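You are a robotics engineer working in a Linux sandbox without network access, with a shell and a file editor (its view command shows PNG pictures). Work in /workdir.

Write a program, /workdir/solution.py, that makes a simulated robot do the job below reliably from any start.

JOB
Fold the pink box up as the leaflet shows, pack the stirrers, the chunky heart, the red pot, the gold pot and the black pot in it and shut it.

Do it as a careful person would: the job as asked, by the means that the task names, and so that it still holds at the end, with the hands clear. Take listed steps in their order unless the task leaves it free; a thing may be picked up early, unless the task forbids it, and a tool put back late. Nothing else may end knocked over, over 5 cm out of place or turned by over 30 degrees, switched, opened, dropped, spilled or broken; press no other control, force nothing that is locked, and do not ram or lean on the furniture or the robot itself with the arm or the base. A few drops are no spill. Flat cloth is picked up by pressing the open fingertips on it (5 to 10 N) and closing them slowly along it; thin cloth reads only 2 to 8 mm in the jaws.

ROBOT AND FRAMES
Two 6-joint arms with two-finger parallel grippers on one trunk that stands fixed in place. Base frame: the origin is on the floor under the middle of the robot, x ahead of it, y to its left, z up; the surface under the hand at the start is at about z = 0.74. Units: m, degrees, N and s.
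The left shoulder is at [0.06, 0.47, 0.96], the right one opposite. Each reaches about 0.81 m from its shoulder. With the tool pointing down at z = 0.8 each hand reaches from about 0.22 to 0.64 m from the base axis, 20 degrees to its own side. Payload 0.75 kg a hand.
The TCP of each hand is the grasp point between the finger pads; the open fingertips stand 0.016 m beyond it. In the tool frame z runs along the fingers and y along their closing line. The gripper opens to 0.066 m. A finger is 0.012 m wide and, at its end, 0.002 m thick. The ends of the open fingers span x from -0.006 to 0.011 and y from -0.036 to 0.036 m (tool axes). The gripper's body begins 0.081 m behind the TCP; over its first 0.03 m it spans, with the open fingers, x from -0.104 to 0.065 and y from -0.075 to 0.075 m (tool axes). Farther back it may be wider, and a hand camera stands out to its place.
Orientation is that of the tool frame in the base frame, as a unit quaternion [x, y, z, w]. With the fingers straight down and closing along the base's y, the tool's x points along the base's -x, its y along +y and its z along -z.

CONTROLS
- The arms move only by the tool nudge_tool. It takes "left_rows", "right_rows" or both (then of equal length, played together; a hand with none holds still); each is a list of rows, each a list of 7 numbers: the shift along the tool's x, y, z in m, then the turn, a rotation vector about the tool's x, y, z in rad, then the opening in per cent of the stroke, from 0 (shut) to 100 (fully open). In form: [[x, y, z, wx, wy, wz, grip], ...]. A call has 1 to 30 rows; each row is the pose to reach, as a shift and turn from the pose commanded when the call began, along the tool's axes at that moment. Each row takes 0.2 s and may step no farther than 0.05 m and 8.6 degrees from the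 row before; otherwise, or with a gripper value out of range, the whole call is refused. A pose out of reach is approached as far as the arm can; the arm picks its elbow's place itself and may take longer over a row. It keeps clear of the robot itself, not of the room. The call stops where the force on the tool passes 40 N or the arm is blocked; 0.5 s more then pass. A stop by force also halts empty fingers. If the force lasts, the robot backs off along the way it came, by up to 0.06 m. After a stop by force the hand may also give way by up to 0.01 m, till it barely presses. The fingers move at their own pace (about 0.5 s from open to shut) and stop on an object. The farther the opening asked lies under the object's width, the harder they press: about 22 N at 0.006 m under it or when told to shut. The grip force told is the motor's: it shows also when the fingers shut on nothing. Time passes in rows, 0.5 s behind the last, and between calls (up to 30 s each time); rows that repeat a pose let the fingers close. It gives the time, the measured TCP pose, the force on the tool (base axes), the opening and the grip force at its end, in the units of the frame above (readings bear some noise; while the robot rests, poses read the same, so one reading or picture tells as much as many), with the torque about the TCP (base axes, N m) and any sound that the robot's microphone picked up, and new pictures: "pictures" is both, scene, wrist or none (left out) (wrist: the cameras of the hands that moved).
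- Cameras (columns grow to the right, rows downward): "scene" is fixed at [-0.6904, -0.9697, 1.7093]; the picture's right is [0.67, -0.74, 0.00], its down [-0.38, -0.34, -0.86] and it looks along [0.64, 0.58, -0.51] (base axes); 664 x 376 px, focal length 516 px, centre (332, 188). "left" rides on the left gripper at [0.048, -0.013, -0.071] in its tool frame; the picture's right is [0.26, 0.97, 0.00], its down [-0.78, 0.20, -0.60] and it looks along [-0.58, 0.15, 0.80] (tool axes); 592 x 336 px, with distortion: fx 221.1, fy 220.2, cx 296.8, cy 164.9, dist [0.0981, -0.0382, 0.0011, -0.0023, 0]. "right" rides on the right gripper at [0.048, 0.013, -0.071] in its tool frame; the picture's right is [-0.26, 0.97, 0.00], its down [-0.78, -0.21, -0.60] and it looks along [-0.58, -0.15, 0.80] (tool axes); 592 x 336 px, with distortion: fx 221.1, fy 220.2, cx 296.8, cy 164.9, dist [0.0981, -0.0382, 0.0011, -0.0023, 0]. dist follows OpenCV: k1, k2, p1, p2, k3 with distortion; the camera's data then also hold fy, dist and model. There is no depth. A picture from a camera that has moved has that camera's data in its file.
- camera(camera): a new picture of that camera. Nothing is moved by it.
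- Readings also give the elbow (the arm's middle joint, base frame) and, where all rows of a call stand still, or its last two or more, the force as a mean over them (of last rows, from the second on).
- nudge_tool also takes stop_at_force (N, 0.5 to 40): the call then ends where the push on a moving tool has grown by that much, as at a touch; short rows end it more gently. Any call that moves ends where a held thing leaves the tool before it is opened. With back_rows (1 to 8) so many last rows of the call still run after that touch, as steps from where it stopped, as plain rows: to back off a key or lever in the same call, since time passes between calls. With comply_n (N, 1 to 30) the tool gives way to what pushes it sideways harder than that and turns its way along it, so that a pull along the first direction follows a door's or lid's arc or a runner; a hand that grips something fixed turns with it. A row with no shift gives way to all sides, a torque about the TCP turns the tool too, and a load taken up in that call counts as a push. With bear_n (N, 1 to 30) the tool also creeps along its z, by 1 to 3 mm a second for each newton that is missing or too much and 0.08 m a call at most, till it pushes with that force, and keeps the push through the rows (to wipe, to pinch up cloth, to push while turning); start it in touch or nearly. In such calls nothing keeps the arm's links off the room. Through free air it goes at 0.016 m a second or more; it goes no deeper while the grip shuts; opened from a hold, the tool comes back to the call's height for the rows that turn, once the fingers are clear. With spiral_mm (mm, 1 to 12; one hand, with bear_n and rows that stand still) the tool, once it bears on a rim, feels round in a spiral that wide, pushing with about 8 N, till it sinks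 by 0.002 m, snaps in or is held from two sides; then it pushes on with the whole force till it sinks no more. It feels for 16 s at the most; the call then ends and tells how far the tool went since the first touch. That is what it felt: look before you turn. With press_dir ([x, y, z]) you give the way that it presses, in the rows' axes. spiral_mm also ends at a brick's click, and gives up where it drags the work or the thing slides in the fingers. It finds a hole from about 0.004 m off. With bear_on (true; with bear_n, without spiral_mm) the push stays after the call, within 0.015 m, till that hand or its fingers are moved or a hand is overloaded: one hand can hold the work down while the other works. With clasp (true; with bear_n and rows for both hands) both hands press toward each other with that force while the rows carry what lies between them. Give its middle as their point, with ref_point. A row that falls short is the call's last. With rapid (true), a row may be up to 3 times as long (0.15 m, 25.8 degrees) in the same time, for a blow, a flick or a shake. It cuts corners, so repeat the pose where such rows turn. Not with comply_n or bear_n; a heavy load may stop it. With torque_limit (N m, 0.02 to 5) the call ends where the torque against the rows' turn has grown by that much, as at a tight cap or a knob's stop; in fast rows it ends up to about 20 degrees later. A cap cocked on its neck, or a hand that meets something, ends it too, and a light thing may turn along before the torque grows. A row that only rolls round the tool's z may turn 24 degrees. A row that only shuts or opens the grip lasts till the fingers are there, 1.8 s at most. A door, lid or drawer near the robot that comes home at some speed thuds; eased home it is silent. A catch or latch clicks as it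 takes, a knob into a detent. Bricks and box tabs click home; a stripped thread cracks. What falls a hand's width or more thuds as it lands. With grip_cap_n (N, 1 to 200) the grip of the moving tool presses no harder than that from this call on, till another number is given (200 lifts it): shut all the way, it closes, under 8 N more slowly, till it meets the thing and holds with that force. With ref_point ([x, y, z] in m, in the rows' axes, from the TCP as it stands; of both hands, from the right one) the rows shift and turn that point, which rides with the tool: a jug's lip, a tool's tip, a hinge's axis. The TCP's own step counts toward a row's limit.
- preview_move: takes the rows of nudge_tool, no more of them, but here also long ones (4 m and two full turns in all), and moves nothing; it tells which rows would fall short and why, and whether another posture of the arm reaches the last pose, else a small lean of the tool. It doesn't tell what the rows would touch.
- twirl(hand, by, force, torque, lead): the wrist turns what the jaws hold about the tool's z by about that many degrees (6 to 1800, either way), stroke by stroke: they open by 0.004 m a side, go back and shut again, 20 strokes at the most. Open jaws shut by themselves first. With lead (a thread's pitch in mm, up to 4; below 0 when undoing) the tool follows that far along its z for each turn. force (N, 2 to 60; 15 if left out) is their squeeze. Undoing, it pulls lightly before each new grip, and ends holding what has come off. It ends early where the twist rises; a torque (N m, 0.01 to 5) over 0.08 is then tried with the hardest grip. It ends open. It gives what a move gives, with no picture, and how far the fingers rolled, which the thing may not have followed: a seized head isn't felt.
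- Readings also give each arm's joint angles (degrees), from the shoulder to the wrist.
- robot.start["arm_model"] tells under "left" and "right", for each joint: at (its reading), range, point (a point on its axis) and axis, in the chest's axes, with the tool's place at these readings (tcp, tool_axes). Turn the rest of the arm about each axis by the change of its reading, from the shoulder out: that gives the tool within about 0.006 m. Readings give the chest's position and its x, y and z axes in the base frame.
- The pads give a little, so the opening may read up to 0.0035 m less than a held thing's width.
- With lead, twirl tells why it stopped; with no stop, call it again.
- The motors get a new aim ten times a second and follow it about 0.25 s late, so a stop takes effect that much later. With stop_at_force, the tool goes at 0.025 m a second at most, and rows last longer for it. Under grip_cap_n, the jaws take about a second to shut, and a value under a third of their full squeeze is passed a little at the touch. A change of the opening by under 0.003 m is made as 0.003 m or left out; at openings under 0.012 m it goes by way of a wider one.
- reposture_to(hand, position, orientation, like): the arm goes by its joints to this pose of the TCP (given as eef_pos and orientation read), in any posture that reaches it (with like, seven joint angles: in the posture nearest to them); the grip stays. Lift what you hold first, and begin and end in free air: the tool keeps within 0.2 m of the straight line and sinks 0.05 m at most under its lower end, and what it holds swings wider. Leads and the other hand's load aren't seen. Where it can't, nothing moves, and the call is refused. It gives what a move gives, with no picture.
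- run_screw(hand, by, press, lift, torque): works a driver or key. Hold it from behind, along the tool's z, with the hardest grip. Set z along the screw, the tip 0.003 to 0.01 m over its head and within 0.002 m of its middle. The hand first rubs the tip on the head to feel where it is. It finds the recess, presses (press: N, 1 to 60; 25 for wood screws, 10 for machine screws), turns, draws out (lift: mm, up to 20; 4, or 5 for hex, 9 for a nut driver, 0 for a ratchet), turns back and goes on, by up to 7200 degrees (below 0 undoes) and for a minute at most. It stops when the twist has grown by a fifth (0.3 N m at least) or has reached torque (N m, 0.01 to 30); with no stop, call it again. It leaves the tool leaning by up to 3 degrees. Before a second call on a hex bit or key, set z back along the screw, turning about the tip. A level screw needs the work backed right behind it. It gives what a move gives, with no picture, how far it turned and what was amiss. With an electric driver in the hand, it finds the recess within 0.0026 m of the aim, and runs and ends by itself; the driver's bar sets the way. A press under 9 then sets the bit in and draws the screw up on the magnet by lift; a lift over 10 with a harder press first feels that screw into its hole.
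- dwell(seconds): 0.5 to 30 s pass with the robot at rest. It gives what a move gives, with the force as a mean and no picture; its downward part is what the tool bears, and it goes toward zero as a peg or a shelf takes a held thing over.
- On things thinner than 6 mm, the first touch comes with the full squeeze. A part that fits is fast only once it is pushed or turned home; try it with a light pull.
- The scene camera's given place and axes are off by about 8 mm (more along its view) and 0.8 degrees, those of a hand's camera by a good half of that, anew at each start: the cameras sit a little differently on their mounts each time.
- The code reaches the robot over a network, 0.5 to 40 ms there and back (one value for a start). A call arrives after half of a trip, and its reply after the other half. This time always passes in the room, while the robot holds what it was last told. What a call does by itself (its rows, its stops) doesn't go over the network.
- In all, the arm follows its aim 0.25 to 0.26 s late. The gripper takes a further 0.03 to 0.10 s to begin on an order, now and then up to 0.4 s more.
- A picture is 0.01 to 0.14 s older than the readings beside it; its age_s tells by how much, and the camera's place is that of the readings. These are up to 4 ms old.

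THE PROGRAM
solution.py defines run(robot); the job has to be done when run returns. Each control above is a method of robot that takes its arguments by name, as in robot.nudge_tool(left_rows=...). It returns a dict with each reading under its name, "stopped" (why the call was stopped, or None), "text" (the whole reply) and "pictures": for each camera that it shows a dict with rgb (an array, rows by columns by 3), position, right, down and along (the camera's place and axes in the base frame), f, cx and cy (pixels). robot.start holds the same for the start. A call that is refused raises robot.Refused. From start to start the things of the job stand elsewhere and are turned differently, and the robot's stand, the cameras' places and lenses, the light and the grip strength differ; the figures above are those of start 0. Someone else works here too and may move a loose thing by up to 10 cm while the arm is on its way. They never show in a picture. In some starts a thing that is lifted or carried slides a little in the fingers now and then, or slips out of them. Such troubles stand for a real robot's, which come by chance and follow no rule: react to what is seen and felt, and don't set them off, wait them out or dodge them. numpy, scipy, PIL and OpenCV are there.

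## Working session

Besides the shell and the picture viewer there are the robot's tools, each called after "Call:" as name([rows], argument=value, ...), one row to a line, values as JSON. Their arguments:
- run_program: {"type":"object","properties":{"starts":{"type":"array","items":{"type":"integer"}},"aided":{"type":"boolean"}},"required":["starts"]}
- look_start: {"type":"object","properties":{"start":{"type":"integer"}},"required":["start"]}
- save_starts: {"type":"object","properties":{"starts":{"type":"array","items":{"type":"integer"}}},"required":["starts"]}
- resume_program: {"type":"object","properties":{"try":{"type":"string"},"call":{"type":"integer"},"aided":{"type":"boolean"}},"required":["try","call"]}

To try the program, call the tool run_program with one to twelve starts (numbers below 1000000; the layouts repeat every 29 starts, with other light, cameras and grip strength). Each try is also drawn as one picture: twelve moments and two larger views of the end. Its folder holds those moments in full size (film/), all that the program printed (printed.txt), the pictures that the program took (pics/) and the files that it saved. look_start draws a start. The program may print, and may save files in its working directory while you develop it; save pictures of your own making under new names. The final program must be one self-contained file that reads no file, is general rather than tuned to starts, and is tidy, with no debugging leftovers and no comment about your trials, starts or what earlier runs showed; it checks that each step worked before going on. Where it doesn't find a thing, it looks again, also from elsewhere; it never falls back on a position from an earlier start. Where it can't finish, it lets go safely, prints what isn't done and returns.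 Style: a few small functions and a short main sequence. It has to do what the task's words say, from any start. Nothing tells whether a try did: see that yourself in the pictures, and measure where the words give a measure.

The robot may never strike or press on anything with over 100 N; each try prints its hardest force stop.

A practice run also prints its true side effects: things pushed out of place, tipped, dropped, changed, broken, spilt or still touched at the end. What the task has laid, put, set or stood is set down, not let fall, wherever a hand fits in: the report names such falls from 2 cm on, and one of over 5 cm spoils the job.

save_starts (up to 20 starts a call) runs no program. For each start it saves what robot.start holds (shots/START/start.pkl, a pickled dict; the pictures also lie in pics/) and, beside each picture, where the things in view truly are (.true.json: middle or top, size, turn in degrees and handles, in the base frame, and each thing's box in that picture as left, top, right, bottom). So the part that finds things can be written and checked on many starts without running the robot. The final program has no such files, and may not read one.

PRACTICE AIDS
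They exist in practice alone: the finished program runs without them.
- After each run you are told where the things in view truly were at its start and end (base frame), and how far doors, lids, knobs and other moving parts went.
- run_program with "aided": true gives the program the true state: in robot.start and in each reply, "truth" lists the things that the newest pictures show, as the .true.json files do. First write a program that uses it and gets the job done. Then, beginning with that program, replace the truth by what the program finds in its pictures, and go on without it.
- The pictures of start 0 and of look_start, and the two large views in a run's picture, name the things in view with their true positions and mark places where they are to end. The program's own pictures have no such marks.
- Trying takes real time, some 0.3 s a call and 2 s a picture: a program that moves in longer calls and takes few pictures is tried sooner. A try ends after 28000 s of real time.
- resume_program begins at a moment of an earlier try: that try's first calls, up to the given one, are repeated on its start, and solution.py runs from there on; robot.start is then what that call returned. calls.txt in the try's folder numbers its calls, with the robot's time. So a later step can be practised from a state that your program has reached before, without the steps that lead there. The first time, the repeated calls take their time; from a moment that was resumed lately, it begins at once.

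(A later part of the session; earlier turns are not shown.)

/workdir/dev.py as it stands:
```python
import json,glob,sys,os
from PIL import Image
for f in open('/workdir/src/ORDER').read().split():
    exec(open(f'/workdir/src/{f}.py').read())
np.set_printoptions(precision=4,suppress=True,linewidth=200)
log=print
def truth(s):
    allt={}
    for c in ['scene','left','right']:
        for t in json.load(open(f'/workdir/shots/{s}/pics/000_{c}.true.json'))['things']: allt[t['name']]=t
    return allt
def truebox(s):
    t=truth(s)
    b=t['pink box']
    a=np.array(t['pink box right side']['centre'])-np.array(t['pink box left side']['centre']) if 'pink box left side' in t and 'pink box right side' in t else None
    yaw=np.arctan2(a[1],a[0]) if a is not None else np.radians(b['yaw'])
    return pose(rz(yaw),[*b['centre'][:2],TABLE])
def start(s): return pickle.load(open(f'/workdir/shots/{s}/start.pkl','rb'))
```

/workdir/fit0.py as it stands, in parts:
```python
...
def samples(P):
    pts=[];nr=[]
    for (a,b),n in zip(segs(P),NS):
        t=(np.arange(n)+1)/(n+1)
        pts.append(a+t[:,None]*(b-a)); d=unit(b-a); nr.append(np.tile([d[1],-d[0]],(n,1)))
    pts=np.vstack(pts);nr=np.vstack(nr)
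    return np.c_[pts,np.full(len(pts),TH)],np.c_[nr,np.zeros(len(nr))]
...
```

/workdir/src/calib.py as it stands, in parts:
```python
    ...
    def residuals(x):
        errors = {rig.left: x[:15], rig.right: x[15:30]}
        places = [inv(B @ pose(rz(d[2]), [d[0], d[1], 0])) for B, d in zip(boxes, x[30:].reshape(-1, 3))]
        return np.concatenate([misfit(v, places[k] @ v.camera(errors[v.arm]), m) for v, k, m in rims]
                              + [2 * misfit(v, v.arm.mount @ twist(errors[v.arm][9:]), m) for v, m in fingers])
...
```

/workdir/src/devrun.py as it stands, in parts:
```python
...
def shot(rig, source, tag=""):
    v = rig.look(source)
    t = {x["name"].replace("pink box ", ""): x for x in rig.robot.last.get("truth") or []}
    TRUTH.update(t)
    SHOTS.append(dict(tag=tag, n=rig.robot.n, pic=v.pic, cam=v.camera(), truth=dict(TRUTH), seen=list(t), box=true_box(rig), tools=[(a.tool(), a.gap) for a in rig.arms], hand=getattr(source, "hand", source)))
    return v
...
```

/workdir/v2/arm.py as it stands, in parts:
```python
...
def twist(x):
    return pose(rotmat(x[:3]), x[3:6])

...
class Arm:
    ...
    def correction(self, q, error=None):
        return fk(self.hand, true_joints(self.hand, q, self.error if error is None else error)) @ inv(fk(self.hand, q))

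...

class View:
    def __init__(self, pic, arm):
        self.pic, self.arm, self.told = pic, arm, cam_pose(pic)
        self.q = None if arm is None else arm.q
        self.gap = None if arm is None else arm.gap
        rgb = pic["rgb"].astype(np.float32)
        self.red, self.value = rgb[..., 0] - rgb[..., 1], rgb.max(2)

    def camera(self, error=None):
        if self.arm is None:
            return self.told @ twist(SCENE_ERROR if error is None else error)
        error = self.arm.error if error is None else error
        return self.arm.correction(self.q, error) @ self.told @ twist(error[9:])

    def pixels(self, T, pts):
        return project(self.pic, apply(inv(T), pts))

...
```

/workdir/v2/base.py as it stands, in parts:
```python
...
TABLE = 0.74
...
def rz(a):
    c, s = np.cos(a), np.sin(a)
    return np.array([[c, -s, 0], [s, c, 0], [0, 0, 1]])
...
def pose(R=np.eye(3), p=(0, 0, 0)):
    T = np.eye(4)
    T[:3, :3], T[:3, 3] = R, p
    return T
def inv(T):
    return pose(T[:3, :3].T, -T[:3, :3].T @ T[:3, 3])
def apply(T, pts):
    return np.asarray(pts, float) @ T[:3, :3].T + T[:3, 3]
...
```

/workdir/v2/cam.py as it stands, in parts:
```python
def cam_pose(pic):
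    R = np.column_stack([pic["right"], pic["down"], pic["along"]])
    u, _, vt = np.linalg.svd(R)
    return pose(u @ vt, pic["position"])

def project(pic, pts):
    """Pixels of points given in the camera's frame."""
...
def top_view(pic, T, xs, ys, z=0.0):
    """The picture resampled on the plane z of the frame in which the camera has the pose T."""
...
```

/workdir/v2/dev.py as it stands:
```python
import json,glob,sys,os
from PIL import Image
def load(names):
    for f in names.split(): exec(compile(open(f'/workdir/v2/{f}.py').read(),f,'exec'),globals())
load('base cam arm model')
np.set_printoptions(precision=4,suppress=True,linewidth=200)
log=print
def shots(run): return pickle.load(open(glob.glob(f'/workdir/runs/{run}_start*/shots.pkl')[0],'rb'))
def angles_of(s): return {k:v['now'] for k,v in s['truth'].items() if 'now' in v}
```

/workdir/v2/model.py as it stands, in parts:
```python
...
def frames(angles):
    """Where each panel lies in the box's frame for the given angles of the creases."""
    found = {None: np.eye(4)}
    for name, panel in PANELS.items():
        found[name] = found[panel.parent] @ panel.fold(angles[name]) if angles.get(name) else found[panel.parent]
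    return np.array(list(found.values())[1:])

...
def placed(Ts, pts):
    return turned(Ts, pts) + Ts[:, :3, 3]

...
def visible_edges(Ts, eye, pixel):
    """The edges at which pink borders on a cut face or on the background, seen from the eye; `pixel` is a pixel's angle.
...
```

View /workdir/tmp/m.png

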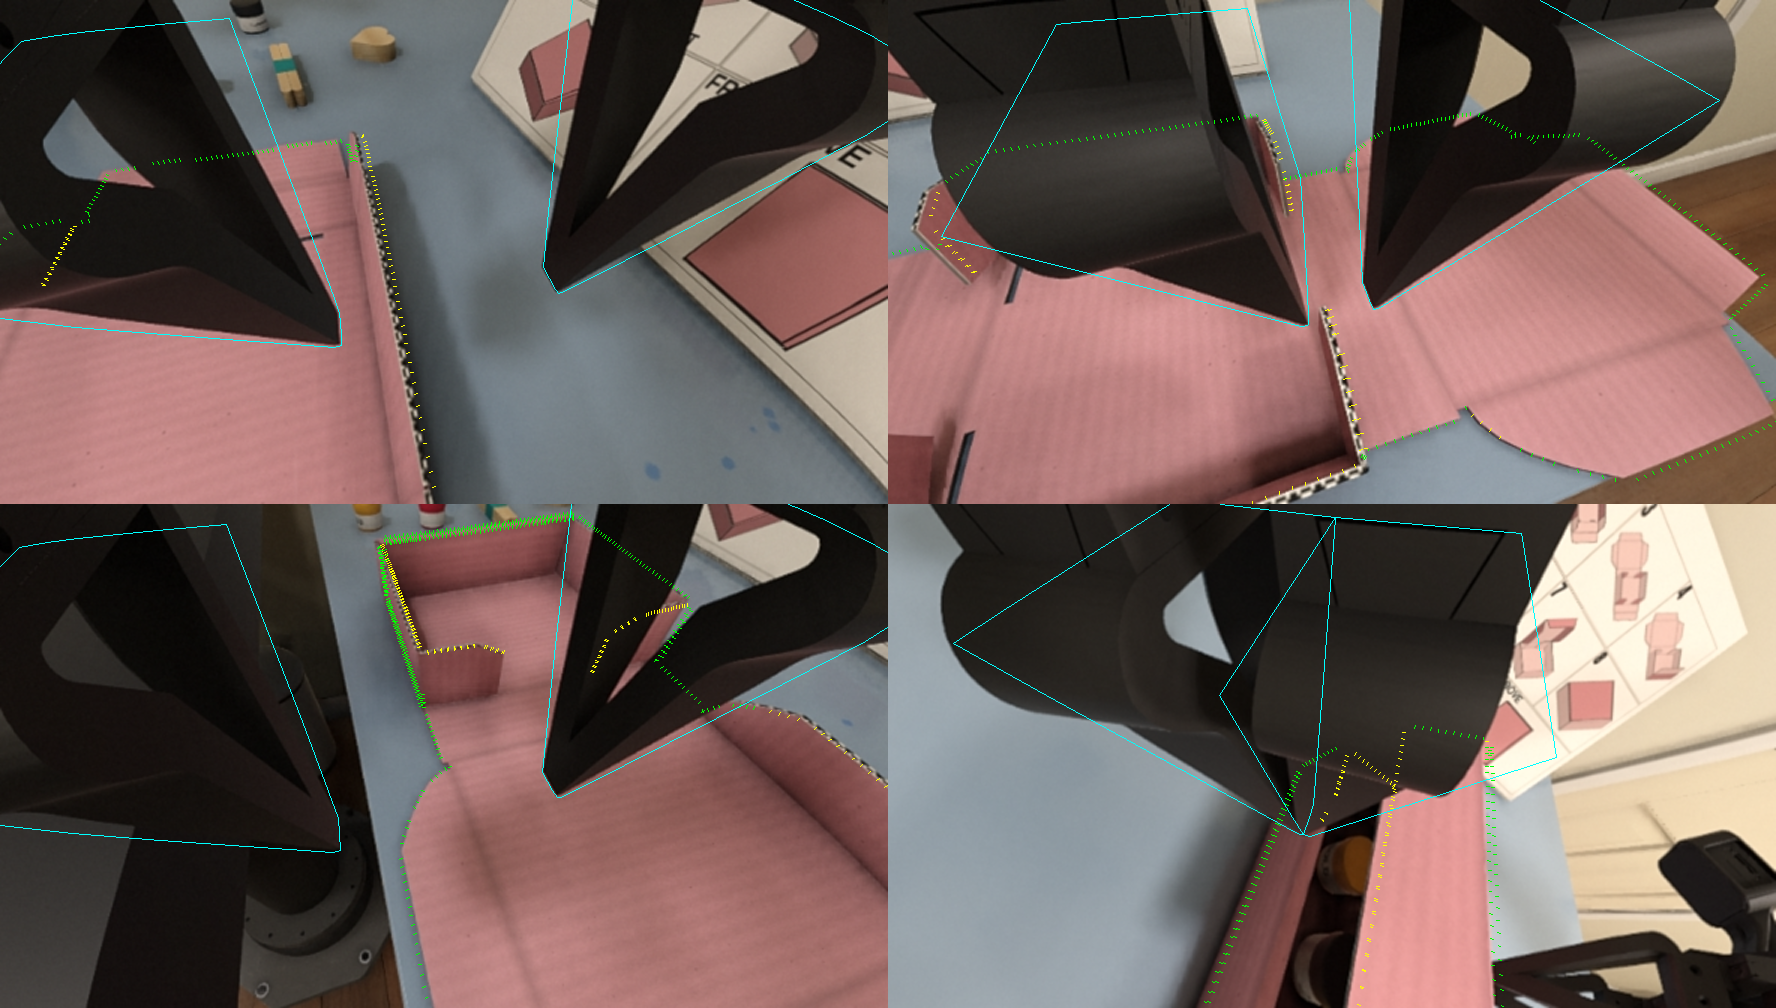

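```bash
cd /workdir; python3 - <<'E'
s=open('v2/arm.py').read()
s=s[:s.index('class View:')].rstrip()+"\n"
open('v2/arm.py','w').write(s)
E
cat > v2/track.py <<'E'

# ---------------------------------------------------------------- finding the box in pictures
FINGER = np.array([(-1, 0, 16), (9, 0, 16), (9, 2, 16), (-1, 2, 16), (18, 20, -24), (-25, 0, -50), (26, 0, -50), (28, 36, -50), (-25, 36, -50)]) / 1000
CAMERA_SPREAD = np.array([0.008, 0.008, 0.008, 0.002, 0.002, 0.002])

class View:
    """A picture, with the arm's joints and opening if a hand took it."""

    def __init__(self, pic, arm=None):
        self.pic, self.arm, self.told = pic, arm, cam_pose(pic)
        r, g, b = np.moveaxis(pic["rgb"].astype(np.float32), 2, 0)
        self.pink, self.value = np.minimum(r - g, 1.5 * (r + b - 2 * g)), np.maximum(r, np.maximum(g, b))
        self.open = np.ones(r.shape, np.uint8)
        if arm is not None:
            self.q = arm.q
            for side in (1, -1):
                corners = (FINGER + Y * arm.gap / 2) * [1, side, 1]
                hull = np.vstack([np.linspace(a, b, 6) for a in corners for b in corners])
                cv2.fillConvexPoly(self.open, cv2.convexHull(self.pixels(arm.mount @ twist(arm.error[9:]), hull).astype(np.int32)), 0)
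        self.open = cv2.erode(self.open, np.ones((7, 7), np.uint8), borderValue=0).astype(np.float32)

    def camera(self, error=None):
        if self.arm is None:
            return self.told
        error = self.arm.error if error is None else error
        return self.arm.correction(self.q, error) @ self.told @ twist(error[9:])

    def pixels(self, T, pts):
        return project(self.pic, apply(inv(T), pts))

    def shows(self, T, pts):
        local = apply(inv(T), pts)
        ahead = (local[..., 2] > 0.03) & (np.hypot(local[..., 0], local[..., 1]) < 1.5 * local[..., 2])
        return ahead & (sample(self.open, project(self.pic, local)) > 0.5)

def sample(image, xy):
    rows = np.clip(xy, -9, 9999).astype(np.float32).reshape(-1, xy.shape[-2], 2)
    return cv2.remap(image, rows, None, cv2.INTER_LINEAR, borderMode=cv2.BORDER_REPLICATE).reshape(xy.shape[:-1])

def cross_lines(view, T, pts, along, across, reach):
    """Pixel lines across projected edges, their directions and the offsets of their samples."""
    uv = view.pixels(T, pts)
    tangent = view.pixels(T, pts + along * 1e-3) - uv
    normal = tangent[:, ::-1] * [-1, 1] / (np.linalg.norm(tangent, axis=1, keepdims=True) + 1e-9)
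    normal *= np.sign(((view.pixels(T, pts + across * 1e-3) - uv) * normal).sum(1))[:, None]
    steps = np.arange(-reach - 4, reach + 4.01, 0.5)
    return uv[:, None] + steps[:, None] * normal[:, None], normal, steps

def peaks(strength, weight, xy):
    """The peak on each line that weighs most, to a fraction of a pixel, and whether there is one."""
    score = weight * ((strength >= np.roll(strength, 1, 1)) & (strength > np.roll(strength, -1, 1)))
    i, k = score.argmax(1).clip(1, strength.shape[1] - 2), np.arange(len(xy))
    a, b, c = strength[k, i - 1], strength[k, i], strength[k, i + 1]
    shift = np.clip(0.5 * (a - c) / np.minimum(a - 2 * b + c, -1e-6), -1, 1)
    return xy[k, i] + shift[:, None] * (xy[k, i + 1] - xy[k, i]), score[k, i] > 0

class Match:
    """The box's edges as they are found within `reach` pixels of where a camera at T in its frame expects them."""

    def __init__(self, view, T, angles, reach):
        Ts = frames(angles)
        owner, flat_pts, along, across, _ = visible_edges(Ts, T[:3, 3], 1 / view.pic["f"])
        pts = placed(Ts[owner], flat_pts)
        cells = np.c_[view.pixels(T, pts) // 3, flat_pts[:, 2]]
        keep = np.intersect1d(np.unique(cells, axis=0, return_index=True)[1], np.flatnonzero(view.shows(T, pts)))
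        if len(keep) == 0:
            keep = [0]
        xy, normal, steps = cross_lines(view, T, pts[keep], along[keep], across[keep], reach)
        pink, value = sample(view.pink, xy), sample(view.value, xy)
        fall = -ndimage.gaussian_filter1d(pink, 1.6, axis=1, order=1)
        within = np.roll(pink, 4, 1)
        allowed = (within > 0.15 * (np.roll(value, 4, 1) + 20)) & (fall > 0.045 * within) & (sample(view.open, xy) > 0.5) & (np.abs(steps) <= reach)
        weight = allowed * np.minimum(fall / np.maximum(within, 1), 0.12) / (1 + (steps / reach)**2)
        found, ok = peaks(fall, weight, xy)
        dark = (value.max(1) < 70) & (pink.max(1) < 12)
        self.view, self.expected = view, owner[keep][~dark]
        self.owner, self.pts, self.found, self.normal = owner[keep][ok], flat_pts[keep][ok], found[ok], normal[ok]

    def misfit(self, T, angles):
        return ((self.view.pixels(T, placed(frames(angles)[self.owner], self.pts)) - self.found) * self.normal).sum(1)

def solve(residuals, spread, scale, start=None, rounds=5):
    """Robust least squares with a normal prior of the given spread around zero."""
    x = np.zeros(len(spread)) if start is None else np.array(start, float)
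    for _ in range(rounds):
        r = residuals(x)
        J = np.column_stack([(residuals(x + 1e-3 * s * e) - r) * 1e3 for s, e in zip(spread, np.eye(len(x)))])
        z = x / spread
        for _ in range(6):
            w = 1 / (scale**2 + (r + J @ (z - x / spread))**2) / 4
            z = np.linalg.solve(J.T @ (w[:, None] * J) + np.eye(len(x)), J.T @ (w * (J @ (x / spread) - r)))
        done, x = np.abs(z - x / spread).max() < 0.02, z * spread
        if done:
            break
    return x

def flat(x, y, yaw):
    return pose(rz(yaw), [x, y, TABLE])

def planar(T):
    return np.array([T[0, 3], T[1, 3], np.arctan2(T[1, 0], T[0, 0]) % (2 * np.pi)])

def slid(T, x):
    return T @ pose(rz(x[2]), [x[0], x[1], 0])

class Fit:
    """The box's place and creases that suit a picture best, sought from a guess.

    `frame` is the place as the arm that looked has to take it, with the errors of its calibration."""

    def __init__(self, view, place, angles, loose=(), reaches=(14, 8, 4, 2.5), slack=1.0):
        names = [name for name in PANELS if name in loose or angles.get(name)]
        spread = np.r_[0.01, 0.01, 0.06, CAMERA_SPREAD * slack, [15 if name in loose else 2 for name in names]]
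        camera, x = view.camera(), np.zeros(len(spread))
        def state(x):
            return inv(slid(place, x)) @ camera @ twist(x[3:9]), {**angles, **{name: angles.get(name, 0) + a for name, a in zip(names, x[9:])}}
        for reach in reaches:
            match = Match(view, *state(x), reach)
            x = solve(lambda x: match.misfit(*state(x)), spread, reach / 5, x, 2)
        T, self.angles = state(x)
        close = np.abs(match.misfit(T, self.angles)) < 1.0
        self.match, self.close = match, close
        self.place, self.frame = slid(place, x), camera @ inv(T)
        self.share = close.sum() / (len(match.expected) + 10)
        self.score = 2 * close.sum() - len(match.expected) - 2 * np.sum((x / spread)**2)
        self.x = x
E
cat >> v2/dev.py <<'E'
load('track')
class FakeArm:
    def __init__(s,shot):
        tool,s.gap=shot['tools'][shot['hand']=='right']; s.mount=inv(tool)@shot['cam']; s.error=np.zeros(15); s.q=None
def view_of(s):
    v=View(s['pic'],None if s['hand']=='scene' else FakeArm(s)); v.camera=lambda: s['cam']; return v
def draw(v,T,angles,fit=None,k=1.5):
    Ts=frames(angles); o,p,al,ac,cut=visible_edges(Ts,T[:3,3],1/v.pic['f']); P=placed(Ts[o],p); ok=v.shows(T,P)
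    im=cv2.resize(v.pic['rgb'],None,fx=k,fy=k,interpolation=cv2.INTER_CUBIC)
    for a in v.pixels(T,P[ok]): cv2.circle(im,tuple(((a+.5)*k-.5).round().astype(int)),1,(0,0,255),-1)
    if fit:
        for a,c in zip(fit.match.found,fit.close): cv2.circle(im,tuple(((a+.5)*k-.5).round().astype(int)),1,(0,255,0) if c else (255,255,0),-1)
    return im[::-1,::-1] if v.arm else im
def save(ims,cols=2):
    h,w=max(i.shape[0] for i in ims),max(i.shape[1] for i in ims); M=np.zeros((h*((len(ims)+cols-1)//cols),w*min(cols,len(ims)),3),np.uint8)
    for i,im in enumerate(ims): M[h*(i//cols):h*(i//cols)+im.shape[0],w*(i%cols):w*(i%cols)+im.shape[1]]=im
    Image.fromarray(M).save('/workdir/tmp/m.png')
E
cat > tmp/v3.py <<'E'
exec(open('v2/dev.py').read())
rng=np.random.default_rng(0)
for run in ('031','032','034','054'):
  for i,s in enumerate(shots(run)):
    if s['hand']=='scene' or s['tag'] not in PANELS: continue
    v=view_of(s); A=angles_of(s); name=s['tag']
    A={k:a for k,a in A.items() if abs(a)>1}
    t0=time.time()
    g=slid(s['box'],rng.normal(size=3)*[0.004,0.004,0.02])
    fits=[Fit(v,g,{**A,name:a},[name]) for a in range(0,111,15)]
    f=max(fits,key=lambda f:f.score); others=[x.score for x in fits if abs(x.angles[name]-f.angles[name])>4]
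    tool=s['tools'][1][0]; p=np.r_[tool[:2,3],TABLE]
    print(run,i,name[:10],f"{A.get(name,0):.0f} {f.angles[name]:.1f} sc {f.score:.0f}/{max(others,default=-99):.0f} sh {f.share:.2f}",((planar(f.place)-planar(s['box']))*[1e3,1e3,57]).round(1),((apply(inv(f.frame),p)-apply(inv(s['box']),p))*1e3).round(1),f"{time.time()-t0:.1f}")
E
python3 tmp/v3.py
```

```text
031 0 left side 0 1.2 sc 78/39 sh 0.89 [-2.4  4.2  1. ] [-2.3  6.3 -0.3] 0.7
031 1 left side 22 22.6 sc 75/-87 sh 0.88 [-2.6  4.8  0.9] [-2.6  6.7 -0.9] 0.7
031 2 left side 38 36.8 sc 73/35 sh 0.88 [-3.3  4.6  0.9] [-3.2  6.7 -0.6] 0.6
031 3 left side 75 86.5 sc 67/-36 sh 0.78 [6.8 1.  0.8] [ 7.1  4.5 -0.8] 0.4
031 6 right side 0 1.1 sc 86/18 sh 0.90 [-1.6  2.9  0.8] [-2.1  0.9 -0.2] 0.4
031 7 right side 22 21.5 sc 87/-62 sh 0.90 [-1.6  3.7  0.9] [-1.8  1.5 -0.5] 0.4
031 8 right side 44 43.2 sc 90/-11 sh 0.90 [-1.9  2.8  0.7] [-1.9  1.6 -0.4] 0.4
031 9 right side 54 53.3 sc 87/-10 sh 0.90 [-2.   4.3  0.9] [-2.   1.6 -0.1] 0.4
031 10 right side 72 76.0 sc 85/73 sh 0.82 [-6.9  0.6  0.7] [-6.5 -1.1 -1.3] 0.5
032 0 right side 0 1.1 sc 87/18 sh 0.90 [-1.7  3.3  0.9] [-2.   1.2 -0.1] 0.4
032 1 right side 24 22.7 sc 86/-57 sh 0.90 [-1.3  3.5  0.9] [-1.5  1.7 -0.3] 0.4
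032 2 right side 44 43.6 sc 89/-11 sh 0.90 [-2.1  3.1  0.7] [-2.   1.9 -0.3] 0.4
032 3 right side 79 76.8 sc 80/9 sh 0.80 [0.5 3.9 0.7] [0.3 2.5 0.7] 0.4
034 8 inner wall 0 -2.0 sc 66/28 sh 0.78 [-2.3  3.7  1.1] [-4.9  3.4 -0.6] 0.7
034 9 inner wall -1 -2.5 sc 58/-13 sh 0.74 [-1.4  3.1  0.6] [-3.   3.5  0.3] 0.8
034 10 inner wall -1 -2.0 sc 60/-14 sh 0.78 [-0.1  2.8  0.7] [-2.2  3.1  0.4] 1.0
054 0 left lid w 0 -4.5 sc 20/-1 sh 0.53 [-3.9  3.8  1.4] [ 2.2  7.7 -0.5] 1.6
054 1 left lid w 11 10.9 sc 35/25 sh 0.56 [-1.8  3.4  0.8] [ 1.2  6.2 -0. ] 1.6
054 2 left lid w 34 35.0 sc 46/-4 sh 0.58 [-2.7  3.8  0.5] [-0.7  6.   0.1] 1.6
054 3 left lid w 84 84.5 sc 45/-9 sh 0.58 [-2.4  4.1  0.5] [ 0.1  5.8 -1. ] 1.6
054 4 left lid w 97 99.1 sc 46/35 sh 0.56 [-2.   3.7  0.7] [ 0.5  5.5 -1.1] 1.6
054 7 right lid  0 8.8 sc 96/92 sh 0.63 [-3.1  0.4  0.9] [ 0.3 -1.  -0.4] 1.4
054 8 right lid  27 28.7 sc 117/36 sh 0.66 [-4.   1.9  0.8] [-0.7  0.6 -0.8] 1.1
054 9 right lid  46 46.8 sc 116/34 sh 0.67 [-2.9  2.   0.8] [-0.2  1.1 -1. ] 1.4
054 10 right lid  92 94.0 sc 131/124 sh 0.64 [-4.5  3.4  1.1] [ 0.   1.1 -0.7] 1.6
054 11 lid flap 0 -0.2 sc 48/18 sh 0.82 [-1.8  5.   1.1] [3.8 5.2 0.2] 1.6
054 12 lid flap 27 27.2 sc 49/-33 sh 0.84 [-2.8  3.8  0.3] [-1.1  4.6  0. ] 1.4
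054 13 lid flap 41 40.9 sc 46/-18 sh 0.83 [-1.7  4.4  0.4] [0.5 4.7 0.2] 1.2
054 14 lid flap 55 55.0 sc 43/-36 sh 0.81 [-1.7  4.4  0.6] [1.3 4.9 0.3] 1.1
```

```bash
cd /workdir; cat > tmp/v4.py <<'E'
exec(open('v2/dev.py').read())
ims=[]
for a in sys.argv[1:]:
    run,i=a.split(':'); s=shots(run)[int(i)]; v=view_of(s); A={k:a for k,a in angles_of(s).items() if abs(a)>1}
    f=Fit(v,s['box'],A,[s['tag']]); print(a,f.share,{k:(round(x),round(A.get(k,0))) for k,x in f.angles.items()})
    ims.append(draw(v,inv(f.frame)@v.camera(),f.angles,f))
save(ims)
E
python3 tmp/v4.py 054:0 054:8
```

```text
054:0 0.5245901639344263 {'left side': (91, 90), 'left back ear': (87, 87), 'left front ear': (90, 90), 'front wall': (88, 90), 'wall top': (92, 93), 'inner wall': (86, 86), 'right side': (90, 90), 'right front ear': (90, 90), 'right back ear': (87, 87), 'left lid wing': (-4, 0)}
054:8 0.66189111747851 {'left side': (89, 90), 'left back ear': (86, 86), 'left front ear': (89, 90), 'left lid wing': (97, 97), 'front wall': (88, 90), 'wall top': (90, 93), 'inner wall': (86, 86), 'right side': (90, 90), 'right front ear': (90, 90), 'right back ear': (87, 87), 'right lid wing': (29, 27)}
```

View /workdir/tmp/m.png

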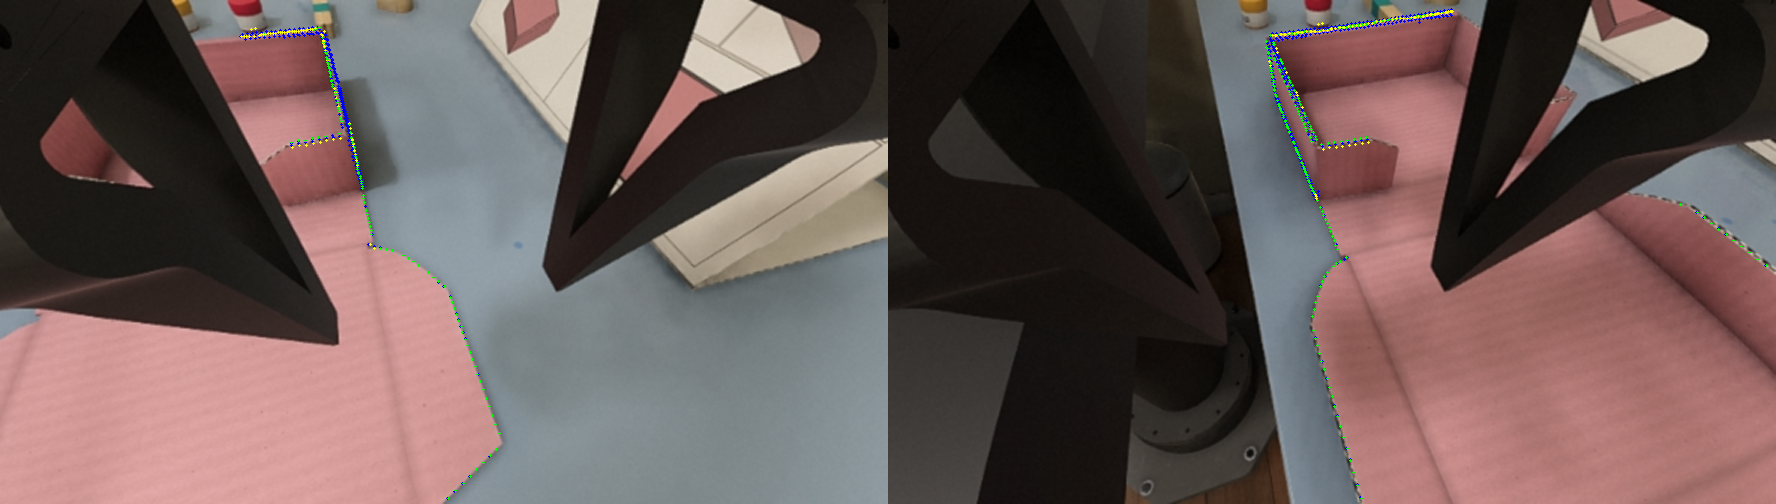

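```bash
cd /workdir; cat src/e19.py; for r in 034 039 043 046; do echo "## $r"; cut -c1-150 runs/${r}_start20/log.txt | sed 's/LBE=[0-9]* //; s/RBE=[0-9]* //' | awk 'NR>'$([ $r = 034 ] && echo 16 || echo 0) | head -$([ $r = 039 ] && echo 4 || echo 32); done
```

```text
def experiment(rig, box=None):
    L,R=rig.arms
    x,y,inw,side,width=FLAPS['inner wall']
    for cap,ins in ((10,0.002),(13,0.005)):
        S=Straddle(rig,hinge_frame(box,x,y,inw),side,width)
        rig.swing(R,S.at(0.008,0,STROKE,0.09),gap=STROKE)
        shot(rig,R); box=true_box(rig); rest=ang('wall top')+ang('inner wall')
        S=Straddle(rig,hinge_frame(box,x,y,inw),side,width)
        S.seat(rest,27,cap)
        for lean in (12,20,26,30,34,38,42,46):
            rig.go(R,S.at(S.inside+ins,lean,R.gap),gap=R.gap-0.008,speed=0.006)
            F=hinge_frame(true_box(rig),x,y,inw); a,b=np.radians([ang('wall top'),ang('wall top')+ang('inner wall')])
            E=np.array([6.9-6.9*np.cos(a)-49.4*np.cos(b),1.2+6.9*np.sin(a)+49.4*np.sin(b)])
            log(lean,'A',(tip_of(R,F,side*R.gap/2)*1e3).round(1),'B',(tip_of(R,F,-side*R.gap/2)*1e3).round(1),'E',E.round(1),R.gap,R.squeeze,R.force,ang('wall top'),ang('inner wall'))
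            if R.squeeze<2: break
        S.leave(lean,STROKE)
## 034
[196] shut B[-52.9   1.1] A[8.9 3.3] gap 0.0618 9.5 F 20 (371 -203 178 t0) LFE=85 LS=75 RFE=88 RS=80
[200] held 28 B[-38.   28.7] A[11.1  3.4] gap 0.0552 6.9 F 18 (370 -210 180 t0) IW=13 LFE=85 LS=75 RFE=88 RS=80 WT=20
[204] == inner wall (370 -213 180 t0) LFE=85 LS=75 RFE=88 RS=80 WT=6
[209] shut B[-51.4   2.2] A[10.4  3.1] gap 0.0618 8.7 F 20 (370 -213 180 t0) LFE=85 LS=75 RFE=88 RS=80 WT=7
[213] held 28 B[-39.8  29.5] A[10.2  3.4] gap 0.0564 8.2 F 20 (370 -216 -179 t0) IW=13 LFE=85 LS=75 RFE=88 RS=80 WT=25
[217] == inner wall (369 -219 -179 t0) LFE=85 LS=75 RFE=88 RS=80 WT=9
SNAP inner 217
[224] under [-0.0035 -0.1839  0.0041] (370 -219 -179 t0) FW=2 LFE=85 LS=75 RS=80 WT=12
[225] up [-0.0042 -0.1699  0.0223] (370 -219 -179 t0) FW=10 IW=6 LFE=85 LS=75 RFE=88 WT=18
[226] up [-0.0079 -0.148   0.0325] (370 -219 -179 t0) FW=24 IW=7 LFE=85 LS=75 RFE=88 WT=21
[227] up [-0.0103 -0.1239  0.0364] (370 -219 -179 t0) FW=47 LFE=85 LS=75 RFE=88 WT=11
[228] up [-0.0106 -0.1074  0.0409] (370 -219 -179 t0) FW=67 LFE=85 LS=75 RFE=88 WT=11
[229] up [-0.0104 -0.0942  0.0433] (370 -219 -179 t0) FW=85 LFE=88 LS=75 RFE=88 WT=11
[230] up [-0.0108 -0.088   0.0434] (370 -219 -179 t0) FW=93 LFE=102 LS=75 RFE=110 WT=11
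[231] held [-0.0107 -0.0873  0.0433] (371 -219 -179 t0) FW=94 LFE=105 LS=75 RFE=115 WT=11
[237] front (370 -220 -179 t0) FW=53 LFE=86 LS=75 RS=79 WT=11
SNAP front 237
real 88 cpu 2
## 039
[256] holds 0.0018 [-4.2 -5.3 15.6] (372 -87 179 t0) FW=52 RFE=89 RS=92 WT=11
SNAP held 257
[260] -14 94 [-17.  95.] 0.06 0.1 (372 -87 179 t0) FW=79 IW=2 LFE=86 LS=74 WT=12
[261] 5 94 [ 3. 95.] 0.0597 0.0 (372 -87 179 t0) FW=90 IW=2 LFE=91 LS=74 WT=14
## 043
[261] 5 94 [ 2. 94.] 0.0597 0.1 [-8.4 11.6  2. ] (372 -87 179 t0) FW=89 IW=2 LFE=90 LS=74 RS=87 WT=13
[262] 22 88 [18. 89.] 0.0564 0.0 [-9.6 14.9  2.4] (372 -89 178 t0) FW=91 IW=10 LFE=96 LS=74 RS=87 WT=24
[263] 33 76 [29. 79.] 0.0465 0.2 [-7.7 14.2  4.2] (372 -89 178 t0) FW=91 IW=12 LFE=101 LS=75 RS=87 WT=40
[264] 30 65 [32. 73.] 0.0405 0.6 [1.4 0.7 7.8] (372 -89 178 t0) FW=91 IW=12 LFE=105 LS=77 RS=87 WT=51
[265] 24 58 [28. 67.] 0.0333 0.6 [ 0.8 -2.4 16.1] (372 -89 178 t0) FW=90 IW=11 LFE=106 LS=78 RS=87 WT=57
[266] 18 54 [20. 63.] 0.0249 0.1 [ 5.  -6.2 25. ] (372 -89 178 t0) FW=90 IW=10 LFE=105 LS=79 RS=87 WT=60
[267] 18 52 [20. 63.] 0.0246 0.1 [ 1.  -0.7 32. ] (372 -89 178 t0) FW=90 IW=10 LFE=105 LS=79 RS=87 WT=60
[268] held (372 -89 178 t0) FW=89 IW=10 LFE=105 LS=80 RS=87 WT=62
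[269] 28 51 [23. 51.] 0.0375 1.1 [-6.2 11.9 14.4] (372 -89 178 t0) FW=90 IW=17 LFE=112 LS=92 RS=89 WT=83
[270] 40 46 [35. 48.] 0.0513 0.0 [-7.1 13.8 12.5] (372 -90 178 t0) FW=91 IW=18 LFE=111 LS=92 RS=89 WT=83
[271] 42 34 [41. 46.] 0.0513 0.1 [-8.2 14.9 18.4] (372 -90 178 t0) FW=91 IW=20 LFE=110 LS=92 RS=89 WT=82
[272] 38 24 [40. 45.] 0.0444 0.1 [-9.7 15.6 21.8] (372 -90 178 t0) FW=91 IW=26 LFE=108 LS=92 RS=88 WT=80
[273] 30 18 [28. 14.] 0.0354 1.8 [-6.6  9.4  4.9] (372 -90 178 t0) FW=88 IW=65 LFE=90 LS=89 RS=89 WT=86
[274] 22 16 [21.  9.] 0.0267 1.9 [-8.2 10.9  2.4] (371 -88 179 t0) FW=89 IW=72 LFE=90 LS=89 RS=89 WT=89
[275] 14 16 [16.  9.] 0.0204 14.9 [-9.5 13.8  1.7] (370 -88 179 t0) FW=89 IW=84 LFE=90 LS=89 RS=89 WT=82
[276] pinched 0.0084 28.3 [ 0.0026 -0.0852  0.0089] (371 -89 178 t0) FW=90 IW=110 LFE=90 LS=88 RS=88 WT=71
[277] held (371 -89 178 t0) FW=90 IW=110 LFE=90 LS=88 RS=88 WT=71
[279] open (371 -89 178 t0) FW=90 IW=108 LFE=90 LS=88 RS=88 WT=70
[286] rolled (371 -89 178 t0) FW=90 IW=108 LS=88 RS=88 WT=70
SNAP rolled 286
real 32 cpu 1
## 046
tab u 6.42 z 2.09 [ 90.   70.6 109.5]
[293] [ 0.0763 -0.0834  0.058 ] (370 -89 178 t0) FW=90 IW=109 LS=88 RS=88 WT=71
[295]  (370 -89 178 t0) FW=90 IW=109 LS=88 RS=88 WT=72
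10 [ 0.0763 -0.0819  0.0556] [ 1.5 -1.3 12.2] tab u 6.45 z 1.99 [ 90.   71.5 108.6]
[297]  (370 -89 178 t0) FW=90 IW=106 LS=89 RS=89 WT=75
20 [ 0.0761 -0.0811  0.0553] [ 0.2 -0.8 18.7] tab u 6.48 z 1.56 [ 90.5  74.7 105.5]
[299]  (370 -89 178 t0) FW=90 IW=101 LS=89 RS=89 WT=79
26 [ 0.0763 -0.0808  0.0548] [ 1.5  2.1 24.3] tab u 6.41 z 1.04 [ 90.5  79.2 101.2]
  ! 300 heard: click, click
[301]  (370 -89 178 t0) FW=90 IW=100 LS=89 RS=89 WT=80
32 [ 0.0763 -0.0805  0.0545] [ 2.4  2.4 28.7] tab u 6.34 z 0.91 [ 90.5  80.3 100.2]
[303]  (370 -89 178 t0) FW=90 IW=99 LS=89 RS=89 WT=81
0.008 0.0087 12.9 [ 2.6  2.5 29.9] tab u 6.45 z 0.78 [90.5 81.4 99. ]
[305]  (370 -90 178 t0) FW=90 IW=89 LS=89 RS=89 WT=91
0.009 0.0081 33.1 [ 3.5  2.8 28.9] tab u 6.34 z -0.40 [90.4 91.3 89.3]
[307]  (370 -90 178 t0) FW=90 IW=86 LS=90 RS=90 WT=94
0.01 0.0111 0.5 [ 2.5  3.5 29. ] tab u 7.51 z -0.72 [90.5 93.8 85.5]
[309]  (370 -90 178 t0) FW=90 IW=86 LS=90 RS=90 WT=94
0.011 0.0111 0.8 [ 2.4  3.1 29.7] tab u 7.42 z -0.73 [90.5 93.9 85.5]
[311]  (370 -90 178 t0) FW=90 IW=86 LS=90 RS=90 WT=94
0.0084 32.7 [ 2.8  3.4 28.8] tab u 6.32 z -0.73 [90.4 94.1 86.5]
[317] home (370 -90 178 t0) FW=90 IW=86 LS=90 RFE=90 RS=90 WT=93
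tab u 7.64 z -0.48 [89.5 92.9 86.3]
SNAP home 317
real 22 cpu 1
```

```bash
cd /workdir; cat > tmp/l1.py <<'E'
exec(open('dev.py').read())
t=truth(0); print([k for k in t if 'box' not in k]); print([v for k,v in t.items() if 'leaf' in k])
for s in range(29):
    t=truth(s); b=planar(truebox(s)); l=[v for k,v in t.items() if 'leaf' in k][0]
    print(s,(b*[1e3,1e3,57.3]).round().astype(int),(np.array(l['centre'])*1e3).round().astype(int)[:2],round(l['yaw']),end=' | ' if s%2==0 else '\n')
E
python3 tmp/l1.py
```

```text
['stirrers', 'chunky heart', 'red pot', 'gold pot', 'black pot']
[]Traceback (most recent call last):
  File "/workdir/tmp/l1.py", line 4, in <module>
    t=truth(s); b=planar(truebox(s)); l=[v for k,v in t.items() if 'leaf' in k][0]
                                        ~~~~~~~~~~~~~~~~~~~~~~~~~~~~~~~~~~~~~~~^^^
IndexError: list index out of range
```

```bash
cd /workdir; cat > tmp/l1.py <<'E'
exec(open('dev.py').read())
ims=[]
for s in range(29):
    b=planar(truebox(s))
    print(s,(b*[1e3,1e3,57.3]).round().astype(int),end=' | ' if s%5<4 else '\n')
    pic=start(s)['pictures']['scene']
    im,ok=top_view(pic,cam_pose(pic),np.arange(0.05,0.85,0.004),np.arange(0.5,-0.6,-0.004),TABLE)
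    im=im.copy(); cv2.putText(im,str(s),(2,14),0,0.5,(255,255,0))
    for x in (0.5,0.6): cv2.line(im,(int((x-.05)/.004),0),(int((x-.05)/.004),300),(0,255,0))
    ims.append(im)
ims.append(ims[0]*0); 
Image.fromarray(np.vstack([np.hstack(ims[i:i+8]+[ims[-1]]*(8-len(ims[i:i+8]))) for i in range(0,29,8)])).save('tmp/m.png')
E
python3 tmp/l1.py
```

```text
0 [397 -73 157] | 1 [335 -96 198] | 2 [ 379 -100  153] | 3 [400 -47 162] | 4 [428 -74 180]
5 [396 -75 148] | 6 [418 -27 179] | 7 [ 414 -136  170] | 8 [330 -60 152] | 9 [ 447 -141  158]
10 [ 427 -152  175] | 11 [345 -37 166] | 12 [ 416 -146  198] | 13 [ 393 -103  192] | 14 [429 -71 184]
15 [ 293 -137  152] | 16 [ 366 -132  168] | 17 [ 367 -120  163] | 18 [ 412 -142  191] | 19 [397 -94 152]
20 [ 382 -135  173] | 21 [367 -62 190] | 22 [432 -62 183] | 23 [323 -31 198] | 24 [ 445 -126  177]
25 [377 -43 190] | 26 [392 -74 196] | 27 [ 392 -148  147] | 28 [ 439 -119  190] | 
```

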